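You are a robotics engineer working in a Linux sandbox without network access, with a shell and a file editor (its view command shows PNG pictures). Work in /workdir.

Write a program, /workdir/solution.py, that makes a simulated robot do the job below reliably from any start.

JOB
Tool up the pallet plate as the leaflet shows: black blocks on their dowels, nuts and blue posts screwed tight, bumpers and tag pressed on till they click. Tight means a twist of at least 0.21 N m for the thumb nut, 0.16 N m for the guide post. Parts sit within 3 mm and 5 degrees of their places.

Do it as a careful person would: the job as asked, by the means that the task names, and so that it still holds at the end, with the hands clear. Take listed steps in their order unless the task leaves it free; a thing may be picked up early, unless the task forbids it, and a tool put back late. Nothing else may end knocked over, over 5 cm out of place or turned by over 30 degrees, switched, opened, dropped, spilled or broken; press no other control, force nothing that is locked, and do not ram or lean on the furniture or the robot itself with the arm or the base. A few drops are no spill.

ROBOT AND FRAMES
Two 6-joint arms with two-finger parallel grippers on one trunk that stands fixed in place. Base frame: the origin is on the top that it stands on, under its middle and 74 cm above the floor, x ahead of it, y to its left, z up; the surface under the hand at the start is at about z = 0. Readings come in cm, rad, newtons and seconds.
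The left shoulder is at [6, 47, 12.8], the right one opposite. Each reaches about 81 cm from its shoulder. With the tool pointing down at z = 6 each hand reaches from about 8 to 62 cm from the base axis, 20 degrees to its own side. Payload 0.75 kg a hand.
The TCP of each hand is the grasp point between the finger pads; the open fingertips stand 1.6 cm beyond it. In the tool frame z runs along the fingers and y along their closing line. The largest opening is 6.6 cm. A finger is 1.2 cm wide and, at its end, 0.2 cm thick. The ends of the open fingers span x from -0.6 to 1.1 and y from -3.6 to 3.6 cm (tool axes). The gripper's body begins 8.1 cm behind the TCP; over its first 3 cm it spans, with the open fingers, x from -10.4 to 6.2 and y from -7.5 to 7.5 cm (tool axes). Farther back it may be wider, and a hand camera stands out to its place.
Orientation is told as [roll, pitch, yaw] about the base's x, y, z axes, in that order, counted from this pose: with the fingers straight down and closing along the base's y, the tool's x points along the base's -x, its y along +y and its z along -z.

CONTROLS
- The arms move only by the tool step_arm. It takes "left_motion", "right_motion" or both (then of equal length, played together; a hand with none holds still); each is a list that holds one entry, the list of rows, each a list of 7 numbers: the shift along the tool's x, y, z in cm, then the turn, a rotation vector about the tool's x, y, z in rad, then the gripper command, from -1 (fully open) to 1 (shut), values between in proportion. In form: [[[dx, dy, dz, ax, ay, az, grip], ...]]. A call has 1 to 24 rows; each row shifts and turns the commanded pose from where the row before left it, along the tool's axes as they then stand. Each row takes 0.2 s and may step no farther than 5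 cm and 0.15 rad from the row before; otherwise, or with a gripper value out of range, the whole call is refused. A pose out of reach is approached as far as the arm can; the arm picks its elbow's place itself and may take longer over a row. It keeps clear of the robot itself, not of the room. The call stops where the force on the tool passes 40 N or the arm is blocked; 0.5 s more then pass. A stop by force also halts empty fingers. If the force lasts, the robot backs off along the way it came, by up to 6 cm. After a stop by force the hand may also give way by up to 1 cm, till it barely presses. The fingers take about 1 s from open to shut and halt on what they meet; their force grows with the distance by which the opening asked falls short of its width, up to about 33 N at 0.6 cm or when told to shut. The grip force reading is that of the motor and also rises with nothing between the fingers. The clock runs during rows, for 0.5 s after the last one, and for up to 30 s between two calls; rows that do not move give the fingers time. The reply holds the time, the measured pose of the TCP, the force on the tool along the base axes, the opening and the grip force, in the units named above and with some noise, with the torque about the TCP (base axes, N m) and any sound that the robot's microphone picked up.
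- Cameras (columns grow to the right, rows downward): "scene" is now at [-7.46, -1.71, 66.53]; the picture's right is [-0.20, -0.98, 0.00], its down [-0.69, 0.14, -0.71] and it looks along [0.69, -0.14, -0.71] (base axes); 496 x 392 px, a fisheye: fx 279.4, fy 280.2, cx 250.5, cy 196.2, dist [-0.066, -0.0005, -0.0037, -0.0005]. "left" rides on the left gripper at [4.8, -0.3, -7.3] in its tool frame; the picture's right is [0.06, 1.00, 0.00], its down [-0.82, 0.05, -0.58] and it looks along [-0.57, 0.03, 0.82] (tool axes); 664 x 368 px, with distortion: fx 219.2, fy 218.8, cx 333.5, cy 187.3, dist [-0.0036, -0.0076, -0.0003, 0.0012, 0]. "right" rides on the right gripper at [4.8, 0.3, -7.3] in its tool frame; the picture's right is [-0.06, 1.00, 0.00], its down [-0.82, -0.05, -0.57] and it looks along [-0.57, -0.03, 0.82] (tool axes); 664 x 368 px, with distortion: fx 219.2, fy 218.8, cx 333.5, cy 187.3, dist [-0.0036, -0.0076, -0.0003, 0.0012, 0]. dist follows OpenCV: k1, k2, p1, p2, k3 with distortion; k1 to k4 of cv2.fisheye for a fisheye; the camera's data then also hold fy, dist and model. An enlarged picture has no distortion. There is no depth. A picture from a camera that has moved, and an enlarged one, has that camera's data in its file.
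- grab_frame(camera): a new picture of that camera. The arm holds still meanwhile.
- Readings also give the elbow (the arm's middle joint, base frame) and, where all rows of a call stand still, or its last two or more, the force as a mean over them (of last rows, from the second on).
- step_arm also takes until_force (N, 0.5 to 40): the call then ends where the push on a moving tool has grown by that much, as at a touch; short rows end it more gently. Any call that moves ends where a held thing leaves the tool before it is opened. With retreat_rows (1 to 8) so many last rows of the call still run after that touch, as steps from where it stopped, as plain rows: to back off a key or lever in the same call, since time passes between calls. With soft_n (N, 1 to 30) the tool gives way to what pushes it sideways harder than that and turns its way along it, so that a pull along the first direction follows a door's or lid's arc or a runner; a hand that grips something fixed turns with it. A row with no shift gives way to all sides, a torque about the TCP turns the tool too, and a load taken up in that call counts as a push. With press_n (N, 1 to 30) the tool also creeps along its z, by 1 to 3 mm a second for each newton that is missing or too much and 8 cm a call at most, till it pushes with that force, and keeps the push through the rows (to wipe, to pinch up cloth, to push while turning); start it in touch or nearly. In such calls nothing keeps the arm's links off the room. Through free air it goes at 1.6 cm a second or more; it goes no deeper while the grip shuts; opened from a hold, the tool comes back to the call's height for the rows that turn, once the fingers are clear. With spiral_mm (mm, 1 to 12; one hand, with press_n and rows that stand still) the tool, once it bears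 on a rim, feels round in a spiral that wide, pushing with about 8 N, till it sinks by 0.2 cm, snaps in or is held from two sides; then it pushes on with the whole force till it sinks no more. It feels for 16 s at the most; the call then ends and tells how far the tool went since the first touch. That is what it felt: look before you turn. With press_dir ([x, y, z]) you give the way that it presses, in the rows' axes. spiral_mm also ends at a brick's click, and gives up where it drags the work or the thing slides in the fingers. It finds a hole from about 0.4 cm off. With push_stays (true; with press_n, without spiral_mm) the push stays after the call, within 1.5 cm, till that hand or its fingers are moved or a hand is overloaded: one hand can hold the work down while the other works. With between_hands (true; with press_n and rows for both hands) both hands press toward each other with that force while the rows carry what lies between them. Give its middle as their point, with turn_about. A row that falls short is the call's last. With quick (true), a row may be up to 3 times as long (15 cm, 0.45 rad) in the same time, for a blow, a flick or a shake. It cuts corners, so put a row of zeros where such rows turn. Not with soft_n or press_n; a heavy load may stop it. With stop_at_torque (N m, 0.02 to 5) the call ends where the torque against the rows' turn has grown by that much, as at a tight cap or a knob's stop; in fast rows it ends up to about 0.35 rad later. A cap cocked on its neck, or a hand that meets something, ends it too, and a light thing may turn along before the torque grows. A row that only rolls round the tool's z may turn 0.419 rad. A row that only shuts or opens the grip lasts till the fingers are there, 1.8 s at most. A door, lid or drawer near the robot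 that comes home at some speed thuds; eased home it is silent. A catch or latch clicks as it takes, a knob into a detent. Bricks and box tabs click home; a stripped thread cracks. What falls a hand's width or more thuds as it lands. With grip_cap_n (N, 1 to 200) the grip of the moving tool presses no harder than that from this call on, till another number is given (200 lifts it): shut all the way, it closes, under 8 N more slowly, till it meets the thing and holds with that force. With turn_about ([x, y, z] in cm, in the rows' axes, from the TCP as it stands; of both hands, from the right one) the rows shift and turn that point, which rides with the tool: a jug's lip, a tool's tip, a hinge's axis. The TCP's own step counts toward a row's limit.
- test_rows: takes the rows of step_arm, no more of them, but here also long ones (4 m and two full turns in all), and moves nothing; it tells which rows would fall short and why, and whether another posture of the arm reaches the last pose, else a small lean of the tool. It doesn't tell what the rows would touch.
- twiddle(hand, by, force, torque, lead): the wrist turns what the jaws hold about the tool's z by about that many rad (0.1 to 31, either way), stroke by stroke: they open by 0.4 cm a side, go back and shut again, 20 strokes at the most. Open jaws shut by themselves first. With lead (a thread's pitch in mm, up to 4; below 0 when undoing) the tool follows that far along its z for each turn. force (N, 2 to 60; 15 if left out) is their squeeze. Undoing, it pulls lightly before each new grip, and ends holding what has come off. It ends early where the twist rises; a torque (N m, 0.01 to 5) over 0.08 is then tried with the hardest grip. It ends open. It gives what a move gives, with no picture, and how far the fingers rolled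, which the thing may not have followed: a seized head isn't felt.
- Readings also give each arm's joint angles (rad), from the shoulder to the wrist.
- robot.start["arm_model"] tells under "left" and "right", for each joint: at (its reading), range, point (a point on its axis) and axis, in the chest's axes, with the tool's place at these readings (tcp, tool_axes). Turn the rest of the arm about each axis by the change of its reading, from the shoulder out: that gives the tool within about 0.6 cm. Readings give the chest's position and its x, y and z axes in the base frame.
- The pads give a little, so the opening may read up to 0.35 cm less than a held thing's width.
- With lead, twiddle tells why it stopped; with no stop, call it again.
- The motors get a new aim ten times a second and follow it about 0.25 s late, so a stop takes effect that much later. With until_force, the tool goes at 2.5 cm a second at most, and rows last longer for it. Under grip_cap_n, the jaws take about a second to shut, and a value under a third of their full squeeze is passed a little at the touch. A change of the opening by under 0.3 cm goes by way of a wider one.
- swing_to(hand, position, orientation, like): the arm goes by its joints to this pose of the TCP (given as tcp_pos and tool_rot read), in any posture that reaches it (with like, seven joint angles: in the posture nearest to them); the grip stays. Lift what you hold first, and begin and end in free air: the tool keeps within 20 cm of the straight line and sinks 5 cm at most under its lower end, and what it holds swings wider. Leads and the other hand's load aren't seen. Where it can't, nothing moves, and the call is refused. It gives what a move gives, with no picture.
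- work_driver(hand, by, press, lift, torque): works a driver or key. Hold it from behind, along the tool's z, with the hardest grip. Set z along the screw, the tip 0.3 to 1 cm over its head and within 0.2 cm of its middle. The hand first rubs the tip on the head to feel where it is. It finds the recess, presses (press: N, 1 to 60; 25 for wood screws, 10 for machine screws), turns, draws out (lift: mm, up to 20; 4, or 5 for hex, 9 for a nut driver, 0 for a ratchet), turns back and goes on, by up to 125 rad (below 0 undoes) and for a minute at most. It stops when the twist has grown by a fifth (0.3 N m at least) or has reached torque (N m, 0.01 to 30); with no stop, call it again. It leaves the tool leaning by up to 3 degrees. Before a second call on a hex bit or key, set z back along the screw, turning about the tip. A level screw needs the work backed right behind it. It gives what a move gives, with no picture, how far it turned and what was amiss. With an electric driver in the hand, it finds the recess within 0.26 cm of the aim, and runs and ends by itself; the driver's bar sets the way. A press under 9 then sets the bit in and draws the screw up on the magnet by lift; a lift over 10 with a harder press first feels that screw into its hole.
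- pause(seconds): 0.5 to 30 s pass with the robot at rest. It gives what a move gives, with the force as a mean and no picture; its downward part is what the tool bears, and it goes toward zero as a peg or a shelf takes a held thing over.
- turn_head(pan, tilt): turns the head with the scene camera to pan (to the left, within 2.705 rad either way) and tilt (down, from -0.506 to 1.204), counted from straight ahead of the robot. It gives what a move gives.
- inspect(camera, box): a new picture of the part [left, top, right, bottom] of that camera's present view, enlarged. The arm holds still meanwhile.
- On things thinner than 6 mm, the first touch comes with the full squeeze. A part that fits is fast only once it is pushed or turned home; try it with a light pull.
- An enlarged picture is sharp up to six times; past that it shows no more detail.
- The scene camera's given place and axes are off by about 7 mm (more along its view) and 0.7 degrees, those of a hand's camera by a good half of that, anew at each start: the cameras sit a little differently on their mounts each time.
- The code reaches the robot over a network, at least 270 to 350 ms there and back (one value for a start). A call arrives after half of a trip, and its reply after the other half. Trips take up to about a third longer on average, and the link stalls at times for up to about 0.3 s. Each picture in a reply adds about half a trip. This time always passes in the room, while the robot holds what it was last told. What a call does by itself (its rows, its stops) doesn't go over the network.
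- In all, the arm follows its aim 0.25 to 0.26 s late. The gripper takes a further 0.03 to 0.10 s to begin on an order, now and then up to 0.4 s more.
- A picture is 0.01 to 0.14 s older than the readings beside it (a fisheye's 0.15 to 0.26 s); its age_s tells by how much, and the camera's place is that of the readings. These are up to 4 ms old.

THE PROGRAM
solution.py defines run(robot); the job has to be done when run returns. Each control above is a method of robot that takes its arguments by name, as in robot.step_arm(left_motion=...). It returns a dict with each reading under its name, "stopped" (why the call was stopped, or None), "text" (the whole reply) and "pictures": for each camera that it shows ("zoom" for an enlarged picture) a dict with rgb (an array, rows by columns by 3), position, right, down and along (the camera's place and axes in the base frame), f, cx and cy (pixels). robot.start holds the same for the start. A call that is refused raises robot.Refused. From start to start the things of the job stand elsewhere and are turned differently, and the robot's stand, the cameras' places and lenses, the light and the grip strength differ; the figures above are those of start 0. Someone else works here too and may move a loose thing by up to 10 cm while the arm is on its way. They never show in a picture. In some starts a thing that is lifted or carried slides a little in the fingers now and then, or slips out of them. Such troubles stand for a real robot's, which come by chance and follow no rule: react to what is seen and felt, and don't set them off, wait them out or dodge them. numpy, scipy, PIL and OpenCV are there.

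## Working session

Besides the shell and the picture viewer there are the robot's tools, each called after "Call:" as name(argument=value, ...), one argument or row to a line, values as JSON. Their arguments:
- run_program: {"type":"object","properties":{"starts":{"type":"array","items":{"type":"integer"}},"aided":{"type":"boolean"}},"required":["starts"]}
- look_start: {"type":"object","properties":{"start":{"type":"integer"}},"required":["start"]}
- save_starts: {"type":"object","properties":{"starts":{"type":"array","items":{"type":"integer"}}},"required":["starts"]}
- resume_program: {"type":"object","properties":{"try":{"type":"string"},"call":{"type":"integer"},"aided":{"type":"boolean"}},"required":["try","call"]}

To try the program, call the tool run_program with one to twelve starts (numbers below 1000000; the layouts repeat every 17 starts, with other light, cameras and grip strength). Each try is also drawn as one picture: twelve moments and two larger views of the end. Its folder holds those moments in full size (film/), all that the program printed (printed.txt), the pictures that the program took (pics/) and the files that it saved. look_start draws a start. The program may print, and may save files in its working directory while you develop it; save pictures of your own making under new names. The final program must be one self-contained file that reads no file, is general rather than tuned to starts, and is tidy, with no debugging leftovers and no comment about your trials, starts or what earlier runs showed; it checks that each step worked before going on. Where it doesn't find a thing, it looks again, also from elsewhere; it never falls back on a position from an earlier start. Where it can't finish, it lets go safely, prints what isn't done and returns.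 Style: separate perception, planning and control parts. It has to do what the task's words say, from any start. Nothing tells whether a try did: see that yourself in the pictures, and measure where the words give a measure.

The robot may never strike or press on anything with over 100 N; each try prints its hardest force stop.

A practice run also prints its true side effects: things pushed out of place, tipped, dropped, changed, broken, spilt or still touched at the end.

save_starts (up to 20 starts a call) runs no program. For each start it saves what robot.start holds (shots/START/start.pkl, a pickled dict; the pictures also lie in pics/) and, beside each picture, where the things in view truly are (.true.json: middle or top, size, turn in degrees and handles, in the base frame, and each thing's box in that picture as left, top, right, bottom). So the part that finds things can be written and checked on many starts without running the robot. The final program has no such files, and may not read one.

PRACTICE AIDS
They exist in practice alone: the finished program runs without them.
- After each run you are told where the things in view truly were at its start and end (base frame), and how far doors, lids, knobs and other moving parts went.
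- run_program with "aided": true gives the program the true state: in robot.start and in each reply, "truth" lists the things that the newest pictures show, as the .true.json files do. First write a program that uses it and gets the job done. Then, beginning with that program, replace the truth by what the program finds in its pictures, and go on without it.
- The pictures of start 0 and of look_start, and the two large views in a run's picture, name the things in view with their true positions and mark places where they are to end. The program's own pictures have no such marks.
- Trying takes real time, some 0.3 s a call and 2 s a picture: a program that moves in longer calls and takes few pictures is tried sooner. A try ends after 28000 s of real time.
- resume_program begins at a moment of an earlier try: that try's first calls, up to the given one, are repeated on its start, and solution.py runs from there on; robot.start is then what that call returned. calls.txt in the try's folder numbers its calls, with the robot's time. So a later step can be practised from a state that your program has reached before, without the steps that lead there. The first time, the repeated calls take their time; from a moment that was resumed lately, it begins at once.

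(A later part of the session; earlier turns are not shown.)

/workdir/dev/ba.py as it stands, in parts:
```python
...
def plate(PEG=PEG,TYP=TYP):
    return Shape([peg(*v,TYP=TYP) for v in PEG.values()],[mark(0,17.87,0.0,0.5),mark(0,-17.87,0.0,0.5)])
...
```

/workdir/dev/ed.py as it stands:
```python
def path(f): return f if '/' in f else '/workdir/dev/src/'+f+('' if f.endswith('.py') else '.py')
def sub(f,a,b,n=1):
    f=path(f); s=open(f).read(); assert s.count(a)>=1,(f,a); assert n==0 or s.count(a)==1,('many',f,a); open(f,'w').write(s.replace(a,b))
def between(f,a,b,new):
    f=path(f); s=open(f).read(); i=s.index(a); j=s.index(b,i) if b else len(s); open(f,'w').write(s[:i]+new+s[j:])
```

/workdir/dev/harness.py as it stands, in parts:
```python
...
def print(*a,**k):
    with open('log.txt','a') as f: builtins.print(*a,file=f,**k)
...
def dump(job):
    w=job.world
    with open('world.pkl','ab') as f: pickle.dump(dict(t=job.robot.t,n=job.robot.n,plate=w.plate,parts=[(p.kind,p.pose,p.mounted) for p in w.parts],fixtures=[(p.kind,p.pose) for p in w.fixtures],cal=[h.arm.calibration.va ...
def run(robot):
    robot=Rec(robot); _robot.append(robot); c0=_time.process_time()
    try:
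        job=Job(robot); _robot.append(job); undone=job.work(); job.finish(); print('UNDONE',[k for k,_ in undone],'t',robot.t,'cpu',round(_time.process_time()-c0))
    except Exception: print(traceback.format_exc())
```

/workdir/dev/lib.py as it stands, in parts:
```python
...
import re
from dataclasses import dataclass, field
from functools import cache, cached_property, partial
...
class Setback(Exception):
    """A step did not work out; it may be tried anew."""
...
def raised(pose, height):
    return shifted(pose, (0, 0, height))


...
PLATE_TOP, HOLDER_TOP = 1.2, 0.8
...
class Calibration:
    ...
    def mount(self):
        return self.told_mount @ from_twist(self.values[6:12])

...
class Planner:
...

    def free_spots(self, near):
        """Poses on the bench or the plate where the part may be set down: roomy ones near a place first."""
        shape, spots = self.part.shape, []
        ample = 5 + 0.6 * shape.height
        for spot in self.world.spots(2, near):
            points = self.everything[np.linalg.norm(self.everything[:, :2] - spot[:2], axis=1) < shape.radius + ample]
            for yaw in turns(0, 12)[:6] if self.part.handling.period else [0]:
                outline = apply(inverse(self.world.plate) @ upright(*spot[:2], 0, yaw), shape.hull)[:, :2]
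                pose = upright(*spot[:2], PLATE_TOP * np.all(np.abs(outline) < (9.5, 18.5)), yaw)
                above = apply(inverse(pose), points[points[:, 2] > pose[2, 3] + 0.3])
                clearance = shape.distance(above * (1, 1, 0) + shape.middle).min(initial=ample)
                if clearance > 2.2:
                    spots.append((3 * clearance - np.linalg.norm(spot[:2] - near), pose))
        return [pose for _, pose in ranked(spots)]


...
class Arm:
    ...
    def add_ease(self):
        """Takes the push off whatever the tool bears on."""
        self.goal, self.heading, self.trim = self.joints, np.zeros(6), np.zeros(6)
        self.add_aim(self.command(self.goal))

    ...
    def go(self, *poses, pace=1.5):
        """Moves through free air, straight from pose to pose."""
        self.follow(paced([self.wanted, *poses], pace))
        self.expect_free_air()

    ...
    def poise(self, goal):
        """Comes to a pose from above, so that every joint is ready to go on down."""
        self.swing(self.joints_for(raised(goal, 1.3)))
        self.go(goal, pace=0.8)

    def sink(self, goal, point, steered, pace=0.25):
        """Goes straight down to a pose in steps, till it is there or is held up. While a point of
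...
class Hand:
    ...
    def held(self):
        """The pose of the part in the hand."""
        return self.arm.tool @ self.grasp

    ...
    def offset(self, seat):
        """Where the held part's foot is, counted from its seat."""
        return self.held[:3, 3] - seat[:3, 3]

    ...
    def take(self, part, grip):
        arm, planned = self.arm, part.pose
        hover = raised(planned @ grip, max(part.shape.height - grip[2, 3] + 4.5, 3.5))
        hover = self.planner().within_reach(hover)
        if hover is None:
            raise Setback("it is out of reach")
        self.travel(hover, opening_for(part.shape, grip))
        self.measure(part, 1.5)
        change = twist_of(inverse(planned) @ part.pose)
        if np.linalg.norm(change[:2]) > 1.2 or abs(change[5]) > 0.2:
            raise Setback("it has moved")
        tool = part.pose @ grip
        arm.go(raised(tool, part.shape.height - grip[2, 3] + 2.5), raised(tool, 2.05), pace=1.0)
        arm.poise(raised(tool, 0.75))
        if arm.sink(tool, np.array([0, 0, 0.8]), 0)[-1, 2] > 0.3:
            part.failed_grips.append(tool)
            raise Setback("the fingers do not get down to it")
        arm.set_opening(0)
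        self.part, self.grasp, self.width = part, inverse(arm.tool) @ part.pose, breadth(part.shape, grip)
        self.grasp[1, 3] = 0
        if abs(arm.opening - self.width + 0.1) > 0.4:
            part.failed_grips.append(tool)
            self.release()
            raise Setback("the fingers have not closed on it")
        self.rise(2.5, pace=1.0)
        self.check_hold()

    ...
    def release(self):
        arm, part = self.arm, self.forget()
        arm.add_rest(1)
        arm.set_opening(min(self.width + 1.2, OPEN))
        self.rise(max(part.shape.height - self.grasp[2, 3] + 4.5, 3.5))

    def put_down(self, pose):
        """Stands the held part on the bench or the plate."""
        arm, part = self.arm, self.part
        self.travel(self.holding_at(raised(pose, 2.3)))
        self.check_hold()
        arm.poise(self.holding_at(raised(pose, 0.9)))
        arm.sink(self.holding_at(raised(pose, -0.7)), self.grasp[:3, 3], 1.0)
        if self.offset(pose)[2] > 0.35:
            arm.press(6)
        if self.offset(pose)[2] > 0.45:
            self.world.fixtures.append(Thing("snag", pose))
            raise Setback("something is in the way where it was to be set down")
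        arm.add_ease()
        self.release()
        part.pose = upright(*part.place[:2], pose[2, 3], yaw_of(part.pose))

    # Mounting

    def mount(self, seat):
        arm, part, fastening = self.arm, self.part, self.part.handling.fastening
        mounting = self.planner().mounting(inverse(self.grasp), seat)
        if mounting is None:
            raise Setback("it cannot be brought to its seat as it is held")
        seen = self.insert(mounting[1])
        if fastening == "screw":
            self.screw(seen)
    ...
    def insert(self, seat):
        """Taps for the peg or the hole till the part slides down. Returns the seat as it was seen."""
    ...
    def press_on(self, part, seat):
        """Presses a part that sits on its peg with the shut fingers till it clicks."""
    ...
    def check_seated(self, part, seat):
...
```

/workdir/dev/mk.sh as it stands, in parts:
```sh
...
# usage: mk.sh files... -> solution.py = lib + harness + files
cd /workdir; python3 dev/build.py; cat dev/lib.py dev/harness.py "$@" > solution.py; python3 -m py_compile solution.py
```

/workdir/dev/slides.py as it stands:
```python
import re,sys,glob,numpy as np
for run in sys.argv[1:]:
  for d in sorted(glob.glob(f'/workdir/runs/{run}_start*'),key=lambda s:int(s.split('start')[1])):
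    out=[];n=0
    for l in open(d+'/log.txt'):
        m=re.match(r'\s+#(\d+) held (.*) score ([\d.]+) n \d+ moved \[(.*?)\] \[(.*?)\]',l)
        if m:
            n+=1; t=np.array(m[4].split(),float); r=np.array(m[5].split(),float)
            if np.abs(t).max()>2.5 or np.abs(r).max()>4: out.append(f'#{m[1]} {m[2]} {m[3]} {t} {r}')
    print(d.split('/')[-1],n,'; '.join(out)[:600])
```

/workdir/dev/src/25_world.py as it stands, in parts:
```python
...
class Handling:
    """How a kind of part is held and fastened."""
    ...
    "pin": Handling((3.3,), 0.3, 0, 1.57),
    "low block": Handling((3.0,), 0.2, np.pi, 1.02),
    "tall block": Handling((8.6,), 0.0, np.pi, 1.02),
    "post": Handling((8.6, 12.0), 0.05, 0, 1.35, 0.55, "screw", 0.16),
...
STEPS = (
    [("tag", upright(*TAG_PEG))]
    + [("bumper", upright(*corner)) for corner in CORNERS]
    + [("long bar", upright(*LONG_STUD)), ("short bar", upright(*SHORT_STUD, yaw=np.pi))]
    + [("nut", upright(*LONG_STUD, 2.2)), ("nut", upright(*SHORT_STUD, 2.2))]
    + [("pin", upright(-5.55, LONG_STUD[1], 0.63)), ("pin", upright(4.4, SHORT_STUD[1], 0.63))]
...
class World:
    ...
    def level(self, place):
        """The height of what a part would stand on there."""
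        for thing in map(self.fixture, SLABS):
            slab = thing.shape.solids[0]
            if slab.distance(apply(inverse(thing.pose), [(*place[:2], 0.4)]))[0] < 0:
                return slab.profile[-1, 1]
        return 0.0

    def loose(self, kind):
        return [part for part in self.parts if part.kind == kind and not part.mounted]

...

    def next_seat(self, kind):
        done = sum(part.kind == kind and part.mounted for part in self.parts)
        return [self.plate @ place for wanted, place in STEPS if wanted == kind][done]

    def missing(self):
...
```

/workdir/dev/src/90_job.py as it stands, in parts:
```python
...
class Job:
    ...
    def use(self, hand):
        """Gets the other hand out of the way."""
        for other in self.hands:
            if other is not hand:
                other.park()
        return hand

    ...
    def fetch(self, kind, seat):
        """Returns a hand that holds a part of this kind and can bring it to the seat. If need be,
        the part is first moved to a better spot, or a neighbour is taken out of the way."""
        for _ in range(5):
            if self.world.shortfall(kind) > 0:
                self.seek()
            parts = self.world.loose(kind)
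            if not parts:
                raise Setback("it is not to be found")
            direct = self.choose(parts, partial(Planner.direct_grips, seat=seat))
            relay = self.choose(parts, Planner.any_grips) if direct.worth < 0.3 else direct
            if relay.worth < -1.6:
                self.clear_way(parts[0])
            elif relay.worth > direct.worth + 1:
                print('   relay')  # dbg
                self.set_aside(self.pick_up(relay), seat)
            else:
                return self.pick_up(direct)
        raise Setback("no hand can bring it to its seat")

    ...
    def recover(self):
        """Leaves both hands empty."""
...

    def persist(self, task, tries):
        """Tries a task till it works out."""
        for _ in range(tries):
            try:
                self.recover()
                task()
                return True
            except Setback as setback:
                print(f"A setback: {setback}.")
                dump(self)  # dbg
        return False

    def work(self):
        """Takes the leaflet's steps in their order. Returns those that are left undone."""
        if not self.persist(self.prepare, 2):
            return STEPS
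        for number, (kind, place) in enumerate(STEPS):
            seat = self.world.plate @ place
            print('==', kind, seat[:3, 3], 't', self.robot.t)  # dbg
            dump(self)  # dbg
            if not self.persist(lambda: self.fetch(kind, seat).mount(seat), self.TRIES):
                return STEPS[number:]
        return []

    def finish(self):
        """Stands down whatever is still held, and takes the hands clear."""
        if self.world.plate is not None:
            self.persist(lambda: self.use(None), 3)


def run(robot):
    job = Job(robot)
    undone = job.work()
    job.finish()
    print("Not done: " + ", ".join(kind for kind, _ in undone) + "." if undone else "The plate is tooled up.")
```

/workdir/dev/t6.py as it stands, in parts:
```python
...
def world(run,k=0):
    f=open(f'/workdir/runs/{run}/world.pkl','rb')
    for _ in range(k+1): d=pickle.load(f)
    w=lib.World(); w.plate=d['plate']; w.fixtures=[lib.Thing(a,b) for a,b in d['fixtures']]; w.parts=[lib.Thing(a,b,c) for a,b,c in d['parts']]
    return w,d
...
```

```bash
cd /workdir; for r in 011_start0/printed.txt 011_start3/printed.txt 013_start3/log.txt; do echo "--- $r"; grep -B7 -A1 -E "left the (tool|fingers)" runs/$r | cut -c1-170 | head -12; done; echo; grep -E "^==|held" runs/012_start1/log.txt | cut -c1-130; python3 dev/slides.py 012 013 014 015 | cut -c1-400
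```

```text
--- 011_start0/printed.txt
  #19 take long bar score 0.92 n 137 moved [ 5.2  1.2 -0.2] [ 0.   0.  -0.2]
      settle [-0.449 -0.607  0.558]
      settle [ 0.469  0.179 -0.428]
   width 4.39 miss [ 0.065  0.434 -1.601]
  #20 held long bar score 0.74 n 149 moved [ 0.7 -1.4  0.3] [-0.4 -0.1 -0.1]
   grasp [-0.007  0.029 -1.907 -0.002 -0.008  0.004] 4.39
   orient [np.float64(0.7545881962082174), np.float64(0.6165379284764332)]
   [113 step_arm t=231.1]  stopped in row 8 (left hand): the held thing left the tool; the commanded pose is now the measured one
Traceback (most recent call last):
--
    self.travel(raised(seat, part.handling.entry + 3.0) @ inverse(self.grasp))
    ~~~~~~~~~~~^^^^^^^^^^^^^^^^^^^^^^^^^^^^^^^^^^^^^^^^^^^^^^^^^^^^^^^^^^^^^^^
--- 011_start3/printed.txt
  #45 plate score 0.56 n 660 moved [ 0.1  0.2 -0.2] [-0.3  0.4 -0. ]
      settle [-0.068 -0.239  0.112]
    before [-0.1 -0.2 15.2] [-0.1  0.1 -0. ] [0.3, -1.5, 3.6] 2.68
   [204 step_arm t=451.1]  the left tool went since the first touch: [0.04, -0.18, -0.53] | stopped in row 5 (left hand): it sank and bears again, or is held from two sid
    pressed [ 0.1 -1.9  6.3] [-0.2  0.  -0.2] [-1.8, 2.2, -2.1] 2.68
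   [205 twiddle t=505.1]  fingers rolled: 3.491 | strokes: 4 | stopped: the twist at the wrist rose to the torque asked for
    twiddled [-4.1 -0.8 -7.8] [   0.1   -0.5 -119.8] [1.8, -0.1, 0.5] 6.62
   [207 step_arm t=509.1]  stopped in row 5 (left hand): the held thing left the tool; the commanded pose is now the measured one
Traceback (most recent call last):
--
    h.release(); part.pose=seat;
    ~~~~~~~~~^^
--- 013_start3/log.txt
== nut [30.   17.27  3.4 ] 4 t 77.6
   worth 1.689770314220266 1.95
   [52 step_arm t=83.9]  left hand out of reach, approached as far as the arm can: row 16 (row 16: the arm would meet the robot's body; short by 1.8 cm and 0.0 rad)
  #9 side score 0.55 n 187 moved [ 5.   0.5 -0.7] [ 0.2 -0.  -0. ]
  #10 side score 0.44 n 188 moved [ 4.1  0.3 -0.3] [0.1 0.1 0. ]
  #11 take nut score 0.57 n 178 moved [ 5.   0.5 -0. ] [0.  0.1 0. ]
      settle [-0.2  0.9 45.8]   width 0.0 miss [-1.183 16.227  8.414]
   SETBACK the part has left the fingers
  #12 take nut score 0.59 n 178 moved [-0.4 -2.6 -0.1] [0.1 0.1 0. ]
      settle [-0.   0.8 45.4]   width 0.0 miss [-1.493 16.175  8.317]
   SETBACK the part has left the fingers
  #13 take nut score 0.58 n 178 moved [-0.4 -2.9  0.1] [ 0.1  0.1 -0. ]

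== low block [ 37.636 -10.595   1.2  ] 4 t 28.7
  #2 held low block score 0.75 n 255 moved [0.8 0.5 0.8] [ 0.1  0.2 -0.8]
  #3 held low block score 0.67 n 262 moved [ 0.1 -0.1 -0. ] [-0.1 -0.1 -0.1]
  #5 held low block score 0.83 n 273 moved [-0.   0.1 -0.2] [0.3 0.1 0. ]
== tall block [ 30.  -12.6   1.2] 1 t 67.0
  #8 held tall block score 0.12 n 104 moved [-0.5 -0.6  0.8] [-0.5  0.5 -0.1]
   [54 step_arm t=83.4]  stopped in row 1: the held thing left the tool; RESET
<run_path>.Setback: the arm was stopped: stopped in row 1 (right hand): the held thing left the tool; the commanded pose is now th
012_start1 4 
012_start3 21 #23 nut 0.27 [-2.6  1.8  3.9] [-1.  -1.9  0. ]; #29 pin 0.12 [ 0.5 -0.8 -2.6] [ 1.2  0.1 -0. ]
012_start7 30 #5 bumper 0.61 [-2.  -2.   4.4] [-0.8  1.1  0. ]; #11 bumper 0.46 [-2.  -0.6  2.8] [-0.9  2.8 -0. ]; #20 tall block 0.49 [-0.7 -0.  -3.4] [-0.  -0.1 -0.2]
013_start1 35 #13 nut 0.68 [ 0.  -0.  -3.4] [ 1.6  0.  -0. ]; #41 nut 0.14 [ 0.9 -0.  -4.2] [-0.1 -0.  -0. ]; #67 pin 0.53 [ 1.  -3.5  1.7] [-9.8 -2.7  0.2]
013_start3 4 
013_start5 29 #55 post 0.08 [3.6 2.9 0.4] [ 1.2 -1.5  0. ]
013_start7 44 #11 tall block 0.52 [-0.3  0.3 -2.9] [0.2 0.3 0. ]; #81 post 0.46 [-1.2 -2.7  2.7] [-0.7  0.4 -0.1]; #89 post 0.08 [ 3.6  1.8 -0.6] [ 0.7 -1.3 -0. ]Traceback (most recent call last):
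  File "/workdir/dev/slides.py", line 5, in <module>
    for l in open(d+'/log.txt'):
             ~~~~^^^^^^^^^^^^^^
FileNotFoundError: [Errno 2] No such file or directory: '/workdir/runs/014_start1/log.txt'
```

```bash
cd /workdir; cp -r dev/src dev/src_022; cat dev/ed.py; python3 - <<'EOF'
import sys; sys.path.insert(0,'dev')
from ed import *
sub('25_world','''"low block": Handling((3.0,), 0.2, np.pi, 1.02),
    "tall block": Handling((8.6,), 0.0, np.pi, 1.02),''','''"low block": Handling((2.4, 3.0), 0.2, np.pi, 1.02),
    "tall block": Handling((7.2, 8.6), 0.0, np.pi, 1.02),''') if '"low block": Handling' in open('dev/src/25_world.py').read() else sub('20_shapes','''"low block": Handling((3.0,), 0.2, np.pi, 1.02),
    "tall block": Handling((8.6,), 0.0, np.pi, 1.02),''','''"low block": Handling((2.4, 3.0), 0.2, np.pi, 1.02),
    "tall block": Handling((7.2, 8.6), 0.0, np.pi, 1.02),''')
sub('80_hand','''        arm.go(raised(tool, part.shape.height - grip[2, 3] + 2.5), raised(tool, 2.05), pace=1.0)
        arm.poise(raised(tool, 0.75))
        if arm.sink(tool, np.array([0, 0, 0.8]), 0)[-1, 2] > 0.3:
            part.failed_grips.append(tool)
            raise Setback("the fingers do not get down to it")
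''','''        part.failed_grips.append(tool)
        arm.go(raised(tool, part.shape.height - grip[2, 3] + 2.5), raised(tool, 2.05), pace=1.0)
        arm.poise(raised(tool, 0.75))
        if arm.sink(tool, np.array([0, 0, 0.8]), 0)[-1, 2] > 0.3:
            raise Setback("the fingers do not get down to it")
''')
sub('80_hand','''            part.failed_grips.append(tool)
            self.release()
            raise Setback("the fingers have not closed on it")
''','''            self.release()
            raise Setback("the fingers have not closed on it")
        part.failed_grips.clear()
''')
sub('80_hand','''        else:
            arm.add_ease()
        self.release()
        if fastening == "click" and not arm.clicked:
            self.press_on(part, seen)
        if not (fastening == "click" and arm.clicked):
            self.check_seated(part, seen)
''','''        else:
            arm.add_ease()
        screwed_home = fastening == "screw" and abs(self.offset(seen)[2]) < 0.2
        self.release()
        if fastening == "click" and not arm.clicked:
            self.press_on(part, seen)
        if not (screwed_home or (fastening == "click" and arm.clicked)):
            self.check_seated(part, seen)
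''')
sub('55_plan','''    def free_spots(self, near):
        """Poses on the bench or the plate where the part may be set down: roomy ones near a place first."""
        shape, spots = self.part.shape, []
''','''    def free_spots(self, near):
        """Poses where the part may be set down: roomy ones near a place first. Only a part whose
        turn has come may stand on the plate."""
        shape, spots = self.part.shape, []
        due = self.world.undone()[0][0] == self.part.kind
''')
sub('55_plan','''PLATE_TOP * np.all(np.abs(outline) < (9.5, 18.5)), yaw)''','''PLATE_TOP * (due and np.all(np.abs(outline) < (9.5, 18.5))), yaw)''')
sub('25_world','''    def next_seat(self, kind):
        done = sum(part.kind == kind and part.mounted for part in self.parts)
        return [self.plate @ place for wanted, place in STEPS if wanted == kind][done]
''','''    def undone(self):
        return STEPS[sum(part.mounted for part in self.parts):]

    def next_seat(self, kind):
        return next(self.plate @ place for wanted, place in self.undone() + STEPS if wanted == kind)
''')
sub('90_job','''            parts = self.world.loose(kind)
''','''            parts = self.world.loose(kind)
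            parts = [part for part in parts if self.world.level(part.place) == PLATE_TOP] or parts
''')
between('90_job','    def persist(self','def run(robot)','''    def persist(self, task, tries):
        """Tries a task till it works out, whatever goes wrong in it."""
        for _ in range(tries):
            try:
                self.recover()
                task()
                return True
            except Exception as trouble:
                print(f"A setback: {trouble}.")
                if not isinstance(trouble, Setback): print(traceback.format_exc())  # dbg
                dump(self)  # dbg
        return False

    def work(self):
        """Takes the leaflet's steps in their order, as far as they work out."""
        if not self.persist(self.prepare, 2):
            return
        for kind, place in STEPS:
            seat = self.world.plate @ place
            print('==', kind, seat[:3, 3], 't', self.robot.t)  # dbg
            dump(self)  # dbg
            if not self.persist(lambda: self.fetch(kind, seat).mount(seat), self.TRIES):
                return

    def finish(self):
        """Stands down whatever is still held, and takes the hands clear."""
        for hand in self.hands:
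            if hand.part and not self.persist(self.recover, 2):
                with suppress(Setback):
                    hand.let_go()
        if self.world.plate is not None:
            self.persist(lambda: self.use(None), 3)


''')
sub('90_job','''    undone = job.work()
    job.finish()
''','''    job.work()
    job.finish()
    undone = job.world.undone()
''')
sub('80_hand','''    # Mounting
''','''    def let_go(self):
        """Lowers the held part onto whatever is below it, and opens the fingers."""
        try:
            self.arm.sink(raised(self.arm.tool, -self.held[2, 3] - 1), self.grasp[:3, 3], np.inf)
        finally:
            self.arm.add_ease()
            self.release()

    # Mounting
''')
sub('00_head','from dataclasses','from contextlib import suppress\nfrom dataclasses')
s=open('dev/harness.py').read()
s=s.replace("undone=job.work(); job.finish();","job.work(); job.finish(); undone=job.world.undone();")
open('dev/harness.py','w').write(s)
EOF
tail -50 dev/src/90_job.py; dev/mk.sh
```

```text
def path(f): return f if '/' in f else '/workdir/dev/src/'+f+('' if f.endswith('.py') else '.py')
def sub(f,a,b,n=1):
    f=path(f); s=open(f).read(); assert s.count(a)>=1,(f,a); assert n==0 or s.count(a)==1,('many',f,a); open(f,'w').write(s.replace(a,b))
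def between(f,a,b,new):
    f=path(f); s=open(f).read(); i=s.index(a); j=s.index(b,i) if b else len(s); open(f,'w').write(s[:i]+new+s[j:])

    def recover(self):
        """Leaves both hands empty."""
        for hand in self.hands:
            if hand.part and hand.has_lost_hold():
                hand.withdraw()
            elif hand.part:
                hand.rise(2 + hand.part.handling.entry)
                self.set_aside(hand, self.world.next_seat(hand.part.kind))

    def persist(self, task, tries):
        """Tries a task till it works out, whatever goes wrong in it."""
        for _ in range(tries):
            try:
                self.recover()
                task()
                return True
            except Exception as trouble:
                print(f"A setback: {trouble}.")
                if not isinstance(trouble, Setback): print(traceback.format_exc())  # dbg
                dump(self)  # dbg
        return False

    def work(self):
        """Takes the leaflet's steps in their order, as far as they work out."""
        if not self.persist(self.prepare, 2):
            return
        for kind, place in STEPS:
            seat = self.world.plate @ place
            print('==', kind, seat[:3, 3], 't', self.robot.t)  # dbg
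            dump(self)  # dbg
            if not self.persist(lambda: self.fetch(kind, seat).mount(seat), self.TRIES):
                return

    def finish(self):
        """Stands down whatever is still held, and takes the hands clear."""
        for hand in self.hands:
            if hand.part and not self.persist(self.recover, 2):
                with suppress(Setback):
                    hand.let_go()
        if self.world.plate is not None:
            self.persist(lambda: self.use(None), 3)


def run(robot):
    job = Job(robot)
    job.work()
    job.finish()
    undone = job.world.undone()
    print("Not done: " + ", ".join(kind for kind, _ in undone) + "." if undone else "The plate is tooled up.")
```

Call:
run_program(
  starts=[34,35,36,37,38,39,40,41,43,45,49,50],
  aided=true,
)

```text
start 34: the program ran to its end; ended at 1574 s after 830 calls; force stops 0; side effects: none; picture: runs/023_start34/film.png
truly, at the start (base frame, cm): long nest bar middle [11.1, -3.2, 1.1], turned -165.0 degrees; locating pin middle [11.9, 34.6, 2.2], turned 131.0 degrees; low stop block middle [19.8, -51.9, 1.8], turned 21.0 degrees; short nest bar middle [24.2, 27.8, 1.1], turned -94.0 degrees; locating pin middle [50.7, 19.7, 2.2], turned -44.0 degrees; low stop block middle [29.0, -49.3, 1.8], turned -167.0 degrees; tall rest block middle [14.8, -19.4, 4.8], turned 83.0 degrees; thumb nut middle [13.6, 21.6, 0.8], turned 3.0 degrees; thumb nut middle [32.7, 37.8, 0.8], turned 32.0 degrees; guide post middle [37.5, -30.4, 7.7], turned -90.0 degrees; guide post middle [37.5, -37.6, 7.7], turned -90.0 degrees; corner bumper middle [26.0, -36.5, 1.0], turned 146.0 degrees; corner bumper middle [20.8, -28.0, 1.0], turned -56.0 degrees; corner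 bumper middle [29.4, -27.1, 1.0], turned -55.0 degrees; data tag middle [41.1, 36.3, 0.6], turned 96.0 degrees; leaflet middle [52.8, -5.3, 13.3], turned -97.0 degrees
truly, at the end (base frame, cm): long nest bar middle [29.5, 7.2, 2.3], turned -90.0 degrees; low stop block middle [21.9, -15.5, 3.0], turned 90.0 degrees; short nest bar middle [29.5, -0.2, 2.3], turned -90.0 degrees; locating pin middle [33.9, -0.1, 4.0], turned -102.0 degrees; low stop block middle [37.1, -15.5, 3.0], turned -90.0 degrees; tall rest block middle [29.5, -17.5, 6.0], turned 0.0 degrees; thumb nut middle [29.5, 7.2, 4.1], turned -34.0 degrees; thumb nut middle [29.5, -0.2, 4.1], turned -5.0 degrees; guide post middle [26.2, -8.5, 8.1], turned -106.0 degrees; guide post middle [32.8, -8.5, 8.1], turned -110.0 degrees; corner bumper middle [37.9, 12.4, 2.2], turned -99.0 degrees; corner bumper middle [37.9, -22.4, 2.2], turned 80.0 degrees; corner bumper middle [21.1, -22.4, 2.2], turned -3.0 degrees; corner bumper middle [21.1, 12.4, 2.2], turned -173.0 degrees; data tag middle [21.6, -4.7, 1.8], turned -8.0 degrees; stock box middle [66.0, 42.6, 9.0], turned -87.0 degrees

start 35: the program ran to its end; ended at 4417 s after 2232 calls; force stops 0; side effects: none; picture: runs/023_start35/film.png
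truly, at the start (base frame, cm): long nest bar middle [19.2, 24.6, 1.1], turned -65.0 degrees; locating pin middle [36.1, 23.2, 2.2], turned -65.0 degrees; low stop block middle [11.9, -18.5, 1.8], turned -125.0 degrees; short nest bar middle [29.4, 37.5, 1.1], turned 148.0 degrees; low stop block middle [29.3, -33.2, 1.8], turned 109.0 degrees; tall rest block middle [20.0, -40.9, 4.8], turned -156.0 degrees; thumb nut middle [11.6, 7.5, 0.8], turned 0.0 degrees; guide post middle [37.5, -25.4, 7.7], turned -90.0 degrees; guide post middle [37.5, -32.6, 7.7], turned -90.0 degrees; corner bumper middle [17.3, -27.5, 1.0], turned -74.0 degrees; corner bumper middle [43.9, -21.0, 1.0], turned 145.0 degrees; corner bumper middle [7.4, -25.5, 1.0], turned -155.0 degrees; corner bumper middle [46.0, -36.6, 1.0], turned 24.0 degrees; data tag middle [19.2, 38.0, 0.6], turned -39.0 degrees; leaflet middle [58.6, 1.4, 13.3], turned -93.0 degrees
truly, at the end (base frame, cm): long nest bar middle [29.5, 12.2, 2.3], turned -90.0 degrees; locating pin middle [36.1, 23.2, 2.2], turned -65.0 degrees; low stop block middle [11.9, -18.5, 1.8], turned -125.0 degrees; short nest bar middle [29.5, 4.8, 2.3], turned -90.0 degrees; locating pin middle [16.0, 5.8, 2.2], turned 138.0 degrees; low stop block middle [29.3, -33.2, 1.8], turned 109.0 degrees; tall rest block middle [20.0, -40.9, 4.8], turned -156.0 degrees; thumb nut middle [27.5, 8.2, 2.3], turned 118.0 degrees; thumb nut middle [29.5, 12.2, 4.1], turned 66.0 degrees; guide post middle [37.5, -25.4, 7.7], turned -90.0 degrees; guide post middle [37.5, -32.6, 7.7], turned -90.0 degrees; corner bumper middle [37.9, 17.4, 2.2], turned -15.0 degrees; corner bumper middle [21.1, -17.4, 2.2], turned -7.0 degrees; corner bumper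 middle [21.1, 17.4, 2.2], turned 85.0 degrees; corner bumper middle [37.9, -17.4, 2.2], turned 148.0 degrees; data tag middle [21.6, 0.3, 1.8], turned -173.0 degrees

start 36: the program ran to its end; ended at 1395 s after 748 calls; force stops 0; side effects: none; picture: runs/023_start36/film.png
truly, at the start (base frame, cm): long nest bar middle [21.4, 35.7, 1.1], turned -124.0 degrees; locating pin middle [36.8, 40.8, 2.2], turned 89.0 degrees; low stop block middle [39.0, -44.0, 1.8], turned -88.0 degrees; short nest bar middle [48.0, 41.5, 1.1], turned 81.0 degrees; low stop block middle [13.7, -33.7, 1.8], turned 161.0 degrees; tall rest block middle [12.8, -23.6, 4.8], turned -17.0 degrees; thumb nut middle [36.4, 49.2, 0.8], turned 60.0 degrees; thumb nut middle [40.0, 17.9, 0.8], turned -180.0 degrees; guide post middle [32.5, -20.4, 7.7], turned -90.0 degrees; guide post middle [32.5, -27.6, 7.7], turned -90.0 degrees; corner bumper middle [22.4, -22.3, 1.0], turned 114.0 degrees; corner bumper middle [39.7, -28.3, 1.0], turned 175.0 degrees; corner bumper middle [28.5, -46.4, 1.0], turned -63.0 degrees; corner bumper middle [39.1, -2.1, 1.0], turned -74.0 degrees; data tag middle [23.5, 46.3, 0.6], turned 19.0 degrees; leaflet middle [54.3, 14.1, 13.3], turned -93.0 degrees
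truly, at the end (base frame, cm): long nest bar middle [24.5, 17.2, 2.3], turned -90.0 degrees; locating pin middle [28.9, 9.9, 4.0], turned 59.0 degrees; low stop block middle [32.1, -5.5, 3.0], turned -90.0 degrees; short nest bar middle [24.5, 9.8, 2.3], turned -90.0 degrees; low stop block middle [16.9, -5.5, 3.0], turned -90.0 degrees; tall rest block middle [24.5, -7.5, 6.0], turned -180.0 degrees; thumb nut middle [24.5, 17.2, 4.1], turned -53.0 degrees; thumb nut middle [24.5, 9.8, 4.1], turned -82.0 degrees; guide post middle [21.2, 1.5, 8.1], turned 17.0 degrees; guide post middle [27.8, 1.5, 8.1], turned -118.0 degrees; corner bumper middle [16.1, -12.4, 2.2], turned 160.0 degrees; corner bumper middle [32.9, -12.4, 2.2], turned -95.0 degrees; corner bumper middle [16.1, 22.4, 2.2], turned 87.0 degrees; corner bumper middle [32.9, 22.4, 2.2], turned 2.0 degrees; data tag middle [16.6, 5.3, 1.8], turned -139.0 degrees; stock box middle [61.0, 52.6, 9.0], turned -87.0 degrees

start 37: the program ran to its end; ended at 1459 s after 803 calls; force stops 0; side effects: none; picture: runs/023_start37/film.png
truly, at the start (base frame, cm): long nest bar middle [22.5, 34.7, 1.1], turned -38.0 degrees; low stop block middle [37.1, -45.0, 1.8], turned -91.0 degrees; short nest bar middle [23.3, 55.1, 1.1], turned 77.0 degrees; locating pin middle [32.3, 33.6, 2.2], turned 93.0 degrees; low stop block middle [30.8, -22.7, 1.8], turned 54.0 degrees; tall rest block middle [14.5, -15.0, 4.8], turned 63.0 degrees; thumb nut middle [50.3, 26.7, 0.8], turned -136.0 degrees; thumb nut middle [7.4, 28.4, 0.8], turned 105.0 degrees; guide post middle [37.5, -20.4, 7.7], turned -90.0 degrees; guide post middle [37.5, -27.6, 7.7], turned -90.0 degrees; corner bumper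 middle [10.7, 2.9, 1.0], turned -133.0 degrees; corner bumper middle [10.8, -30.4, 1.0], turned -123.0 degrees; corner bumper middle [25.1, -25.7, 1.0], turned 132.0 degrees; corner bumper middle [18.9, -42.2, 1.0], turned -147.0 degrees; data tag middle [52.9, 40.2, 0.6], turned 159.0 degrees; leaflet middle [58.6, -0.8, 13.3], turned -85.0 degrees
truly, at the end (base frame, cm): long nest bar middle [29.5, 17.2, 2.3], turned -90.0 degrees; low stop block middle [37.1, -5.5, 3.0], turned -90.0 degrees; short nest bar middle [29.5, 9.8, 2.3], turned -90.0 degrees; locating pin middle [24.0, 17.2, 4.0], turned 48.0 degrees; low stop block middle [21.9, -5.5, 3.0], turned -90.0 degrees; tall rest block middle [29.5, -7.5, 6.0], turned 0.0 degrees; thumb nut middle [29.5, 9.8, 4.1], turned 32.0 degrees; thumb nut middle [29.5, 17.2, 4.1], turned 124.0 degrees; guide post middle [26.2, 1.5, 8.1], turned 15.0 degrees; guide post middle [32.8, 1.5, 8.1], turned -112.0 degrees; corner bumper middle [37.9, 22.4, 2.2], turned -25.0 degrees; corner bumper middle [21.1, 22.4, 2.2], turned 116.0 degrees; corner bumper middle [37.9, -12.4, 2.2], turned -20.0 degrees; corner bumper middle [21.1, -12.4, 2.2], turned -177.0 degrees; data tag middle [21.6, 5.3, 1.8], turned 40.0 degrees; stock box middle [66.0, 52.6, 9.0], turned -87.0 degrees

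start 38: the program ran to its end; ended at 583 s after 344 calls; force stops 1, the hardest at 40 N; side effects: none; picture: runs/023_start38/film.png
truly, at the start (base frame, cm): long nest bar middle [22.1, 35.2, 1.1], turned 0.0 degrees; locating pin middle [47.2, 40.0, 2.2], turned 149.0 degrees; low stop block middle [9.7, -1.4, 1.8], turned -167.0 degrees; short nest bar middle [23.5, 51.2, 1.1], turned -122.0 degrees; locating pin middle [47.6, 35.7, 2.2], turned -56.0 degrees; low stop block middle [17.0, -21.6, 1.8], turned 55.0 degrees; tall rest block middle [26.2, -39.0, 4.8], turned 92.0 degrees; thumb nut middle [43.2, 25.5, 0.8], turned -156.0 degrees; thumb nut middle [33.1, 54.6, 0.8], turned 135.0 degrees; guide post middle [37.5, -20.4, 7.7], turned -90.0 degrees; guide post middle [37.5, -27.6, 7.7], turned -90.0 degrees; corner bumper middle [44.2, -32.9, 1.0], turned 93.0 degrees; corner bumper middle [20.0, -31.9, 1.0], turned -138.0 degrees; corner bumper middle [24.6, -26.2, 1.0], turned 126.0 degrees; corner bumper middle [11.9, -36.5, 1.0], turned -12.0 degrees; data tag middle [42.1, 50.7, 0.6], turned 29.0 degrees
truly, at the end (base frame, cm): long nest bar middle [22.1, 35.2, 1.1], turned 0.0 degrees; locating pin middle [47.2, 40.0, 2.2], turned 149.0 degrees; low stop block middle [9.7, -1.4, 1.8], turned -167.0 degrees; short nest bar middle [23.5, 51.2, 1.1], turned -122.0 degrees; locating pin middle [47.6, 35.7, 2.2], turned -56.0 degrees; low stop block middle [17.0, -21.6, 1.8], turned 55.0 degrees; tall rest block middle [0.5, -17.6, 4.8], turned -179.0 degrees; thumb nut middle [43.2, 25.5, 0.8], turned -156.0 degrees; thumb nut middle [33.1, 54.6, 0.8], turned 135.0 degrees; guide post middle [37.5, -20.4,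 7.7], turned -90.0 degrees; guide post middle [37.5, -27.6, 7.7], turned -90.0 degrees; corner bumper middle [21.1, 22.4, 2.2], turned -45.0 degrees; corner bumper middle [37.9, -12.4, 2.2], turned -126.0 degrees; corner bumper middle [37.9, 22.4, 2.2], turned -54.0 degrees; corner bumper middle [11.9, -36.5, 1.0], turned -12.0 degrees; data tag middle [21.6, 5.3, 1.8], turned -136.0 degrees

start 39: the program ran to its end; ended at 1473 s after 772 calls; force stops 1, the hardest at 40 N; side effects: none; picture: runs/023_start39/film.png
truly, at the start (base frame, cm): long nest bar middle [6.5, 14.7, 1.1], turned 94.0 degrees; locating pin middle [43.4, 17.9, 2.2], turned 127.0 degrees; low stop block middle [10.1, -11.9, 1.8], turned -147.0 degrees; short nest bar middle [16.5, 34.7, 1.1], turned -137.0 degrees; locating pin middle [24.8, 29.9, 2.2], turned -108.0 degrees; low stop block middle [42.3, -9.2, 1.8], turned -10.0 degrees; tall rest block middle [51.8, -34.8, 4.8], turned -71.0 degrees; thumb nut middle [26.4, 48.1, 0.8], turned 75.0 degrees; thumb nut middle [49.4, 44.3, 0.8], turned -61.0 degrees; guide post middle [37.5, -20.4, 7.7], turned -90.0 degrees; guide post middle [37.5, -27.6, 7.7], turned -90.0 degrees; corner bumper middle [21.0, -36.4, 1.0], turned 66.0 degrees; corner bumper middle [25.9, -42.4, 1.0], turned 37.0 degrees; corner bumper middle [37.4, -34.5, 1.0], turned -169.0 degrees; corner bumper middle [43.7, -49.3, 1.0], turned 66.0 degrees; data tag middle [47.6, 30.1, 0.6], turned 5.0 degrees
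truly, at the end (base frame, cm): long nest bar middle [29.5, 17.2, 2.3], turned -90.0 degrees; locating pin middle [33.9, 9.9, 4.0], turned -83.0 degrees; low stop block middle [37.1, -5.5, 3.0], turned -90.0 degrees; short nest bar middle [29.5, 9.8, 2.3], turned -90.0 degrees; locating pin middle [24.0, 17.3, 4.0], turned -137.0 degrees; low stop block middle [21.9, -5.5, 3.0], turned -90.0 degrees; tall rest block middle [29.5, -7.5, 6.0], turned 0.0 degrees; thumb nut middle [29.5, 17.2, 4.1], turned -40.0 degrees; thumb nut middle [29.5, 9.8, 4.1], turned -73.0 degrees; guide post middle [26.2, 1.5, 8.1], turned -115.0 degrees; guide post middle [32.8, 1.5, 8.1], turned -115.0 degrees; corner bumper middle [21.1, 22.4, 2.2], turned 80.0 degrees; corner bumper middle [37.9, 22.4, 2.2], turned -126.0 degrees; corner bumper middle [21.1, -12.4, 2.2], turned 116.0 degrees; corner bumper middle [37.9, -12.4, 2.2], turned 113.0 degrees; data tag middle [21.6, 5.3, 1.8], turned 94.0 degrees

start 40: the program ran to its end; ended at 1988 s after 1012 calls; force stops 4, the hardest at 40 N; side effects: none; picture: runs/023_start40/film.png
truly, at the start (base frame, cm): long nest bar middle [22.8, 50.3, 1.1], turned 32.0 degrees; locating pin middle [20.7, 38.2, 2.2], turned 83.0 degrees; low stop block middle [27.5, -21.0, 1.8], turned -9.0 degrees; short nest bar middle [11.9, 29.7, 1.1], turned -156.0 degrees; locating pin middle [44.6, 47.0, 2.2], turned 83.0 degrees; low stop block middle [20.0, -18.5, 1.8], turned -105.0 degrees; tall rest block middle [47.4, -25.2, 4.8], turned 109.0 degrees; thumb nut middle [60.7, 30.3, 0.8], turned -142.0 degrees; thumb nut middle [39.0, 54.2, 0.8], turned -15.0 degrees; guide post middle [37.5, -20.4, 7.7],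 turned -90.0 degrees; guide post middle [37.5, -27.6, 7.7], turned -90.0 degrees; corner bumper middle [28.0, -29.1, 1.0], turned 176.0 degrees; corner bumper middle [41.7, -34.7, 1.0], turned 171.0 degrees; corner bumper middle [43.6, -10.2, 1.0], turned -112.0 degrees; corner bumper middle [21.5, -25.9, 1.0], turned 148.0 degrees; data tag middle [33.1, 30.8, 0.6], turned 119.0 degrees
truly, at the end (base frame, cm): long nest bar middle [29.5, 17.1, 2.3], turned -89.0 degrees; locating pin middle [33.9, 9.8, 4.0], turned 135.0 degrees; low stop block middle [37.1, -5.5, 3.0], turned -90.0 degrees; short nest bar middle [29.5, 9.8, 2.3], turned -90.0 degrees; low stop block middle [21.9, -5.5, 3.0], turned -90.0 degrees; tall rest block middle [29.5, -7.5, 6.0], turned 0.0 degrees; thumb nut middle [29.5, 9.8, 4.1], turned 0.0 degrees; thumb nut middle [29.5, 17.2, 4.1], turned -142.0 degrees; guide post middle [26.2, 1.5, 8.1], turned 23.0 degrees; guide post middle [32.8, 1.5, 8.1], turned -115.0 degrees; corner bumper middle [21.1, 22.4, 2.2], turned -17.0 degrees; corner bumper middle [21.1, -12.4, 2.2], turned 166.0 degrees; corner bumper middle [37.9, -12.4, 2.2], turned -82.0 degrees; corner bumper middle [37.9, 22.4, 2.2], turned -168.0 degrees; data tag middle [21.6, 5.3, 1.8], turned -47.0 degrees; stock box middle [66.0, 52.6, 9.0], turned -87.0 degrees

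start 41: the program ran to its end; ended at 1591 s after 806 calls; force stops 0; side effects: none; picture: runs/023_start41/film.png
truly, at the start (base frame, cm): long nest bar middle [36.4, 18.6, 1.1], turned -104.0 degrees; locating pin middle [49.4, 27.2, 2.2], turned -25.0 degrees; low stop block middle [33.7, -45.2, 1.8], turned -172.0 degrees; short nest bar middle [27.6, 31.9, 1.1], turned 170.0 degrees; locating pin middle [7.3, 14.8, 2.2], turned -61.0 degrees; low stop block middle [51.3, -30.8, 1.8], turned -149.0 degrees; tall rest block middle [4.5, -31.3, 4.8], turned -153.0 degrees; thumb nut middle [18.0, 21.9, 0.8], turned 48.0 degrees; thumb nut middle [39.3, 36.4, 0.8], turned 104.0 degrees; guide post middle [37.5, -30.4, 7.7], turned -90.0 degrees; guide post middle [37.5, -37.6, 7.7], turned -90.0 degrees; corner bumper middle [30.9, -57.4, 1.0], turned 86.0 degrees; corner bumper middle [20.3, -35.7, 1.0], turned -43.0 degrees; corner bumper middle [50.9, -23.4, 1.0], turned -74.0 degrees; data tag middle [16.1, 37.9, 0.6], turned 95.0 degrees; leaflet middle [57.0, 1.2, 13.3], turned -94.0 degrees
truly, at the end (base frame, cm): long nest bar middle [29.5, 7.2, 2.3], turned -90.0 degrees; low stop block middle [21.9, -15.5, 3.0], turned 90.0 degrees; short nest bar middle [29.5, -0.2, 2.3], turned -90.0 degrees; low stop block middle [37.1, -15.5, 3.0], turned -90.0 degrees; tall rest block middle [29.5, -17.5, 6.0], turned 0.0 degrees; thumb nut middle [29.5, 7.2, 4.1], turned 11.0 degrees; thumb nut middle [29.5, -0.2, 4.1], turned 97.0 degrees; guide post middle [26.2, -8.5, 8.1], turned -104.0 degrees; guide post middle [32.8, -8.5, 8.1], turned -116.0 degrees; corner bumper middle [37.9, -22.4, 2.2], turned -61.0 degrees;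 corner bumper middle [37.9, 12.4, 2.2], turned -125.0 degrees; corner bumper middle [21.1, 12.4, 2.2], turned -73.0 degrees; corner bumper middle [21.1, -22.4, 2.2], turned -89.0 degrees; data tag middle [21.6, -4.7, 1.8], turned -21.0 degrees; stock box middle [66.0, 42.6, 9.0], turned -87.0 degrees; stock box middle [66.0, 43.0, 3.0], turned -92.0 degrees

start 43: the program ran to its end; ended at 1486 s after 771 calls; force stops 0; side effects: none; picture: runs/023_start43/film.png
truly, at the start (base frame, cm): long nest bar middle [40.3, 47.6, 1.1], turned -96.0 degrees; locating pin middle [43.3, 32.4, 2.2], turned 124.0 degrees; low stop block middle [47.2, -30.6, 1.8], turned -73.0 degrees; short nest bar middle [8.1, 30.1, 1.1], turned -73.0 degrees; locating pin middle [46.0, -3.4, 2.2], turned 77.0 degrees; low stop block middle [8.7, -33.9, 1.8], turned 16.0 degrees; tall rest block middle [12.5, -19.6, 4.8], turned -18.0 degrees; thumb nut middle [49.1, 38.6, 0.8], turned 42.0 degrees; thumb nut middle [24.2, 21.3, 0.8], turned 12.0 degrees; guide post middle [37.5, -30.4, 7.7], turned -90.0 degrees; guide post middle [37.5, -37.6, 7.7], turned -90.0 degrees; corner bumper middle [22.8, -34.3, 1.0], turned 142.0 degrees; corner bumper middle [27.9, -57.9, 1.0], turned -176.0 degrees; corner bumper middle [16.2, -38.1, 1.0], turned -42.0 degrees; corner bumper middle [17.9, -30.7, 1.0], turned 50.0 degrees; data tag middle [16.1, 37.9, 0.6], turned -122.0 degrees
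truly, at the end (base frame, cm): long nest bar middle [29.5, 7.2, 2.3], turned -90.0 degrees; low stop block middle [37.1, -15.5, 3.0], turned 90.0 degrees; short nest bar middle [29.5, -0.2, 2.3], turned -90.0 degrees; locating pin middle [33.9, -0.2, 4.0], turned 93.0 degrees; low stop block middle [21.9, -15.5, 3.0], turned -90.0 degrees; tall rest block middle [29.5, -17.5, 6.0], turned 0.0 degrees; thumb nut middle [29.5, -0.2, 4.1], turned -5.0 degrees; thumb nut middle [29.5, 7.2, 4.1], turned -39.0 degrees; guide post middle [26.2, -8.5, 8.1], turned -87.0 degrees; guide post middle [32.8, -8.5, 8.1], turned -120.0 degrees; corner bumper middle [21.1, 12.4, 2.2], turned -54.0 degrees; corner bumper middle [37.9, 12.4, 2.2], turned -71.0 degrees; corner bumper middle [21.1, -22.4, 2.2], turned -162.0 degrees; corner bumper middle [37.9, -22.4, 2.2], turned 124.0 degrees; data tag middle [21.6, -4.7, 1.8], turned 118.0 degrees; stock box middle [66.0, 42.6, 9.0], turned -87.0 degrees

start 45: the program ran to its end; ended at 1439 s after 780 calls; force stops 1, the hardest at 40 N; side effects: none; picture: runs/023_start45/film.png
truly, at the start (base frame, cm): long nest bar middle [6.2, 30.3, 1.1], turned 49.0 degrees; locating pin middle [21.5, 51.0, 2.2], turned -143.0 degrees; low stop block middle [14.4, -1.4, 1.8], turned -158.0 degrees; short nest bar middle [32.1, 53.5, 1.1], turned 55.0 degrees; locating pin middle [42.7, 5.2, 2.2], turned -123.0 degrees; low stop block middle [27.9, -47.8, 1.8], turned -140.0 degrees; tall rest block middle [55.8, -29.6, 4.8], turned 47.0 degrees; thumb nut middle [47.5, 34.6, 0.8], turned 143.0 degrees; thumb nut middle [21.0, 45.2, 0.8], turned -20.0 degrees; guide post middle [37.5, -20.4, 7.7],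 turned -90.0 degrees; guide post middle [37.5, -27.6, 7.7], turned -90.0 degrees; corner bumper middle [19.2, -19.6, 1.0], turned -142.0 degrees; corner bumper middle [43.4, -29.8, 1.0], turned 59.0 degrees; corner bumper middle [13.9, -36.7, 1.0], turned 88.0 degrees; corner bumper middle [15.1, -11.7, 1.0], turned -37.0 degrees; data tag middle [29.0, 40.0, 0.6], turned -81.0 degrees
truly, at the end (base frame, cm): long nest bar middle [29.5, 17.1, 2.3], turned -90.0 degrees; locating pin middle [24.0, 17.1, 4.0], turned 128.0 degrees; low stop block middle [21.9, -5.5, 3.0], turned -90.0 degrees; short nest bar middle [29.5, 9.8, 2.3], turned -90.0 degrees; low stop block middle [37.1, -5.5, 3.0], turned -90.0 degrees; tall rest block middle [29.5, -7.5, 6.0], turned -180.0 degrees; thumb nut middle [29.5, 17.2, 4.1], turned 44.0 degrees; thumb nut middle [29.5, 9.8, 4.1], turned -71.0 degrees; guide post middle [26.2, 1.5, 8.1], turned -113.0 degrees; guide post middle [32.8, 1.5, 8.1], turned -119.0 degrees; corner bumper middle [21.1, 22.4, 2.2], turned -83.0 degrees; corner bumper middle [21.1, -12.4, 2.2], turned -16.0 degrees; corner bumper middle [37.9, -12.4, 2.2], turned 135.0 degrees; corner bumper middle [37.9, 22.4, 2.2], turned 68.0 degrees; data tag middle [21.6, 5.3, 1.8], turned 130.0 degrees; stock box middle [66.0, 52.6, 9.0], turned -87.0 degrees

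start 49: the program ran to its end; ended at 1487 s after 775 calls; force stops 1, the hardest at 40 N; side effects: none; picture: runs/023_start49/film.png
truly, at the start (base frame, cm): long nest bar middle [24.5, 46.7, 1.1], turned -21.0 degrees; locating pin middle [41.6, 40.9, 2.2], turned 89.0 degrees; low stop block middle [7.8, -13.7, 1.8], turned 43.0 degrees; short nest bar middle [12.4, 26.7, 1.1], turned 161.0 degrees; locating pin middle [31.6, 26.4, 2.2], turned 18.0 degrees; low stop block middle [59.4, -26.4, 1.8], turned 135.0 degrees; tall rest block middle [13.0, 0.5, 4.8], turned 102.0 degrees; thumb nut middle [23.2, 24.1, 0.8], turned 166.0 degrees; thumb nut middle [48.6, 38.2, 0.8], turned -91.0 degrees; guide post middle [37.5, -25.4, 7.7], turned -90.0 degrees; guide post middle [37.5, -32.6, 7.7], turned -90.0 degrees; corner bumper middle [24.2, -36.9, 1.0], turned -142.0 degrees; corner bumper middle [52.7, -22.6, 1.0], turned 29.0 degrees; corner bumper middle [9.4, -23.2, 1.0], turned -151.0 degrees; corner bumper middle [19.4, -45.3, 1.0], turned 72.0 degrees; data tag middle [26.5, 35.1, 0.6], turned -31.0 degrees
truly, at the end (base frame, cm): long nest bar middle [29.5, 12.2, 2.3], turned -90.0 degrees; locating pin middle [33.9, 4.8, 4.0], turned 89.0 degrees; low stop block middle [37.1, -10.5, 3.0], turned -90.0 degrees; short nest bar middle [29.5, 4.8, 2.3], turned -90.0 degrees; locating pin middle [24.0, 12.2, 4.0], turned -27.0 degrees; low stop block middle [21.9, -10.5, 3.0], turned -90.0 degrees; tall rest block middle [29.5, -12.5, 6.0], turned 0.0 degrees; thumb nut middle [29.5, 4.8, 4.1], turned 175.0 degrees; thumb nut middle [29.5, 12.2, 4.1], turned -156.0 degrees; guide post middle [26.2, -3.5, 8.1],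 turned -103.0 degrees; guide post middle [32.8, -3.5, 8.1], turned -116.0 degrees; corner bumper middle [21.1, 17.4, 2.2], turned -16.0 degrees; corner bumper middle [21.1, -17.4, 2.2], turned -17.0 degrees; corner bumper middle [37.9, 17.4, 2.2], turned 0.0 degrees; corner bumper middle [37.9, -17.4, 2.2], turned 178.0 degrees; data tag middle [21.6, 0.3, 1.8], turned -166.0 degrees

start 50: the program ran to its end; ended at 5408 s after 2873 calls; force stops 1, the hardest at 40 N; side effects: none; picture: runs/023_start50/film.png
truly, at the start (base frame, cm): long nest bar middle [43.0, 15.1, 1.1], turned 178.0 degrees; low stop block middle [20.6, -46.2, 1.8], turned -63.0 degrees; short nest bar middle [14.5, 30.4, 1.1], turned 49.0 degrees; locating pin middle [33.4, 58.8, 2.2], turned 103.0 degrees; low stop block middle [15.4, -9.6, 1.8], turned -174.0 degrees; tall rest block middle [49.3, -28.3, 4.8], turned 5.0 degrees; thumb nut middle [32.5, 29.8, 0.8], turned -123.0 degrees; thumb nut middle [28.4, 55.0, 0.8], turned 114.0 degrees; guide post middle [37.5, -20.4, 7.7], turned -90.0 degrees; guide post middle [37.5, -27.6, 7.7], turned -90.0 degrees; corner bumper middle [0.4, -10.1, 1.0], turned -78.0 degrees; corner bumper middle [48.2, -36.5, 1.0], turned -146.0 degrees; corner bumper middle [23.8, -21.2, 1.0], turned -38.0 degrees; corner bumper middle [31.8, -23.2, 1.0], turned 8.0 degrees; data tag middle [31.0, 44.6, 0.6], turned 179.0 degrees; leaflet middle [61.0, 4.6, 13.3], turned -91.0 degrees
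truly, at the end (base frame, cm): long nest bar middle [29.5, 17.1, 2.3], turned -89.0 degrees; low stop block middle [24.6, -42.4, 1.2], turned -11.0 degrees; short nest bar middle [29.5, 9.8, 2.3], turned -90.0 degrees; locating pin middle [33.8, 9.9, 4.0], turned 89.0 degrees; low stop block middle [37.1, -5.5, 3.0], turned -90.0 degrees; tall rest block middle [49.3, -28.3, 4.8], turned 5.0 degrees; thumb nut middle [29.5, 9.8, 4.1], turned -163.0 degrees; thumb nut middle [29.5, 17.2, 4.1], turned -13.0 degrees; guide post middle [37.5, -20.4, 7.7], turned -90.0 degrees; guide post middle [37.5, -27.6, 7.7], turned -90.0 degrees; corner bumper middle [37.9, -12.4, 2.2], turned 103.0 degrees; corner bumper middle [21.1, 22.4, 2.2], turned -112.0 degrees; corner bumper middle [37.9, 22.4, 2.2], turned 61.0 degrees; corner bumper middle [21.1, -12.4, 2.2], turned 116.0 degrees; data tag middle [21.6, 5.3, 1.8], turned 15.0 degrees; stock box middle [66.0, 52.6, 9.0], turned -87.0 degrees
```

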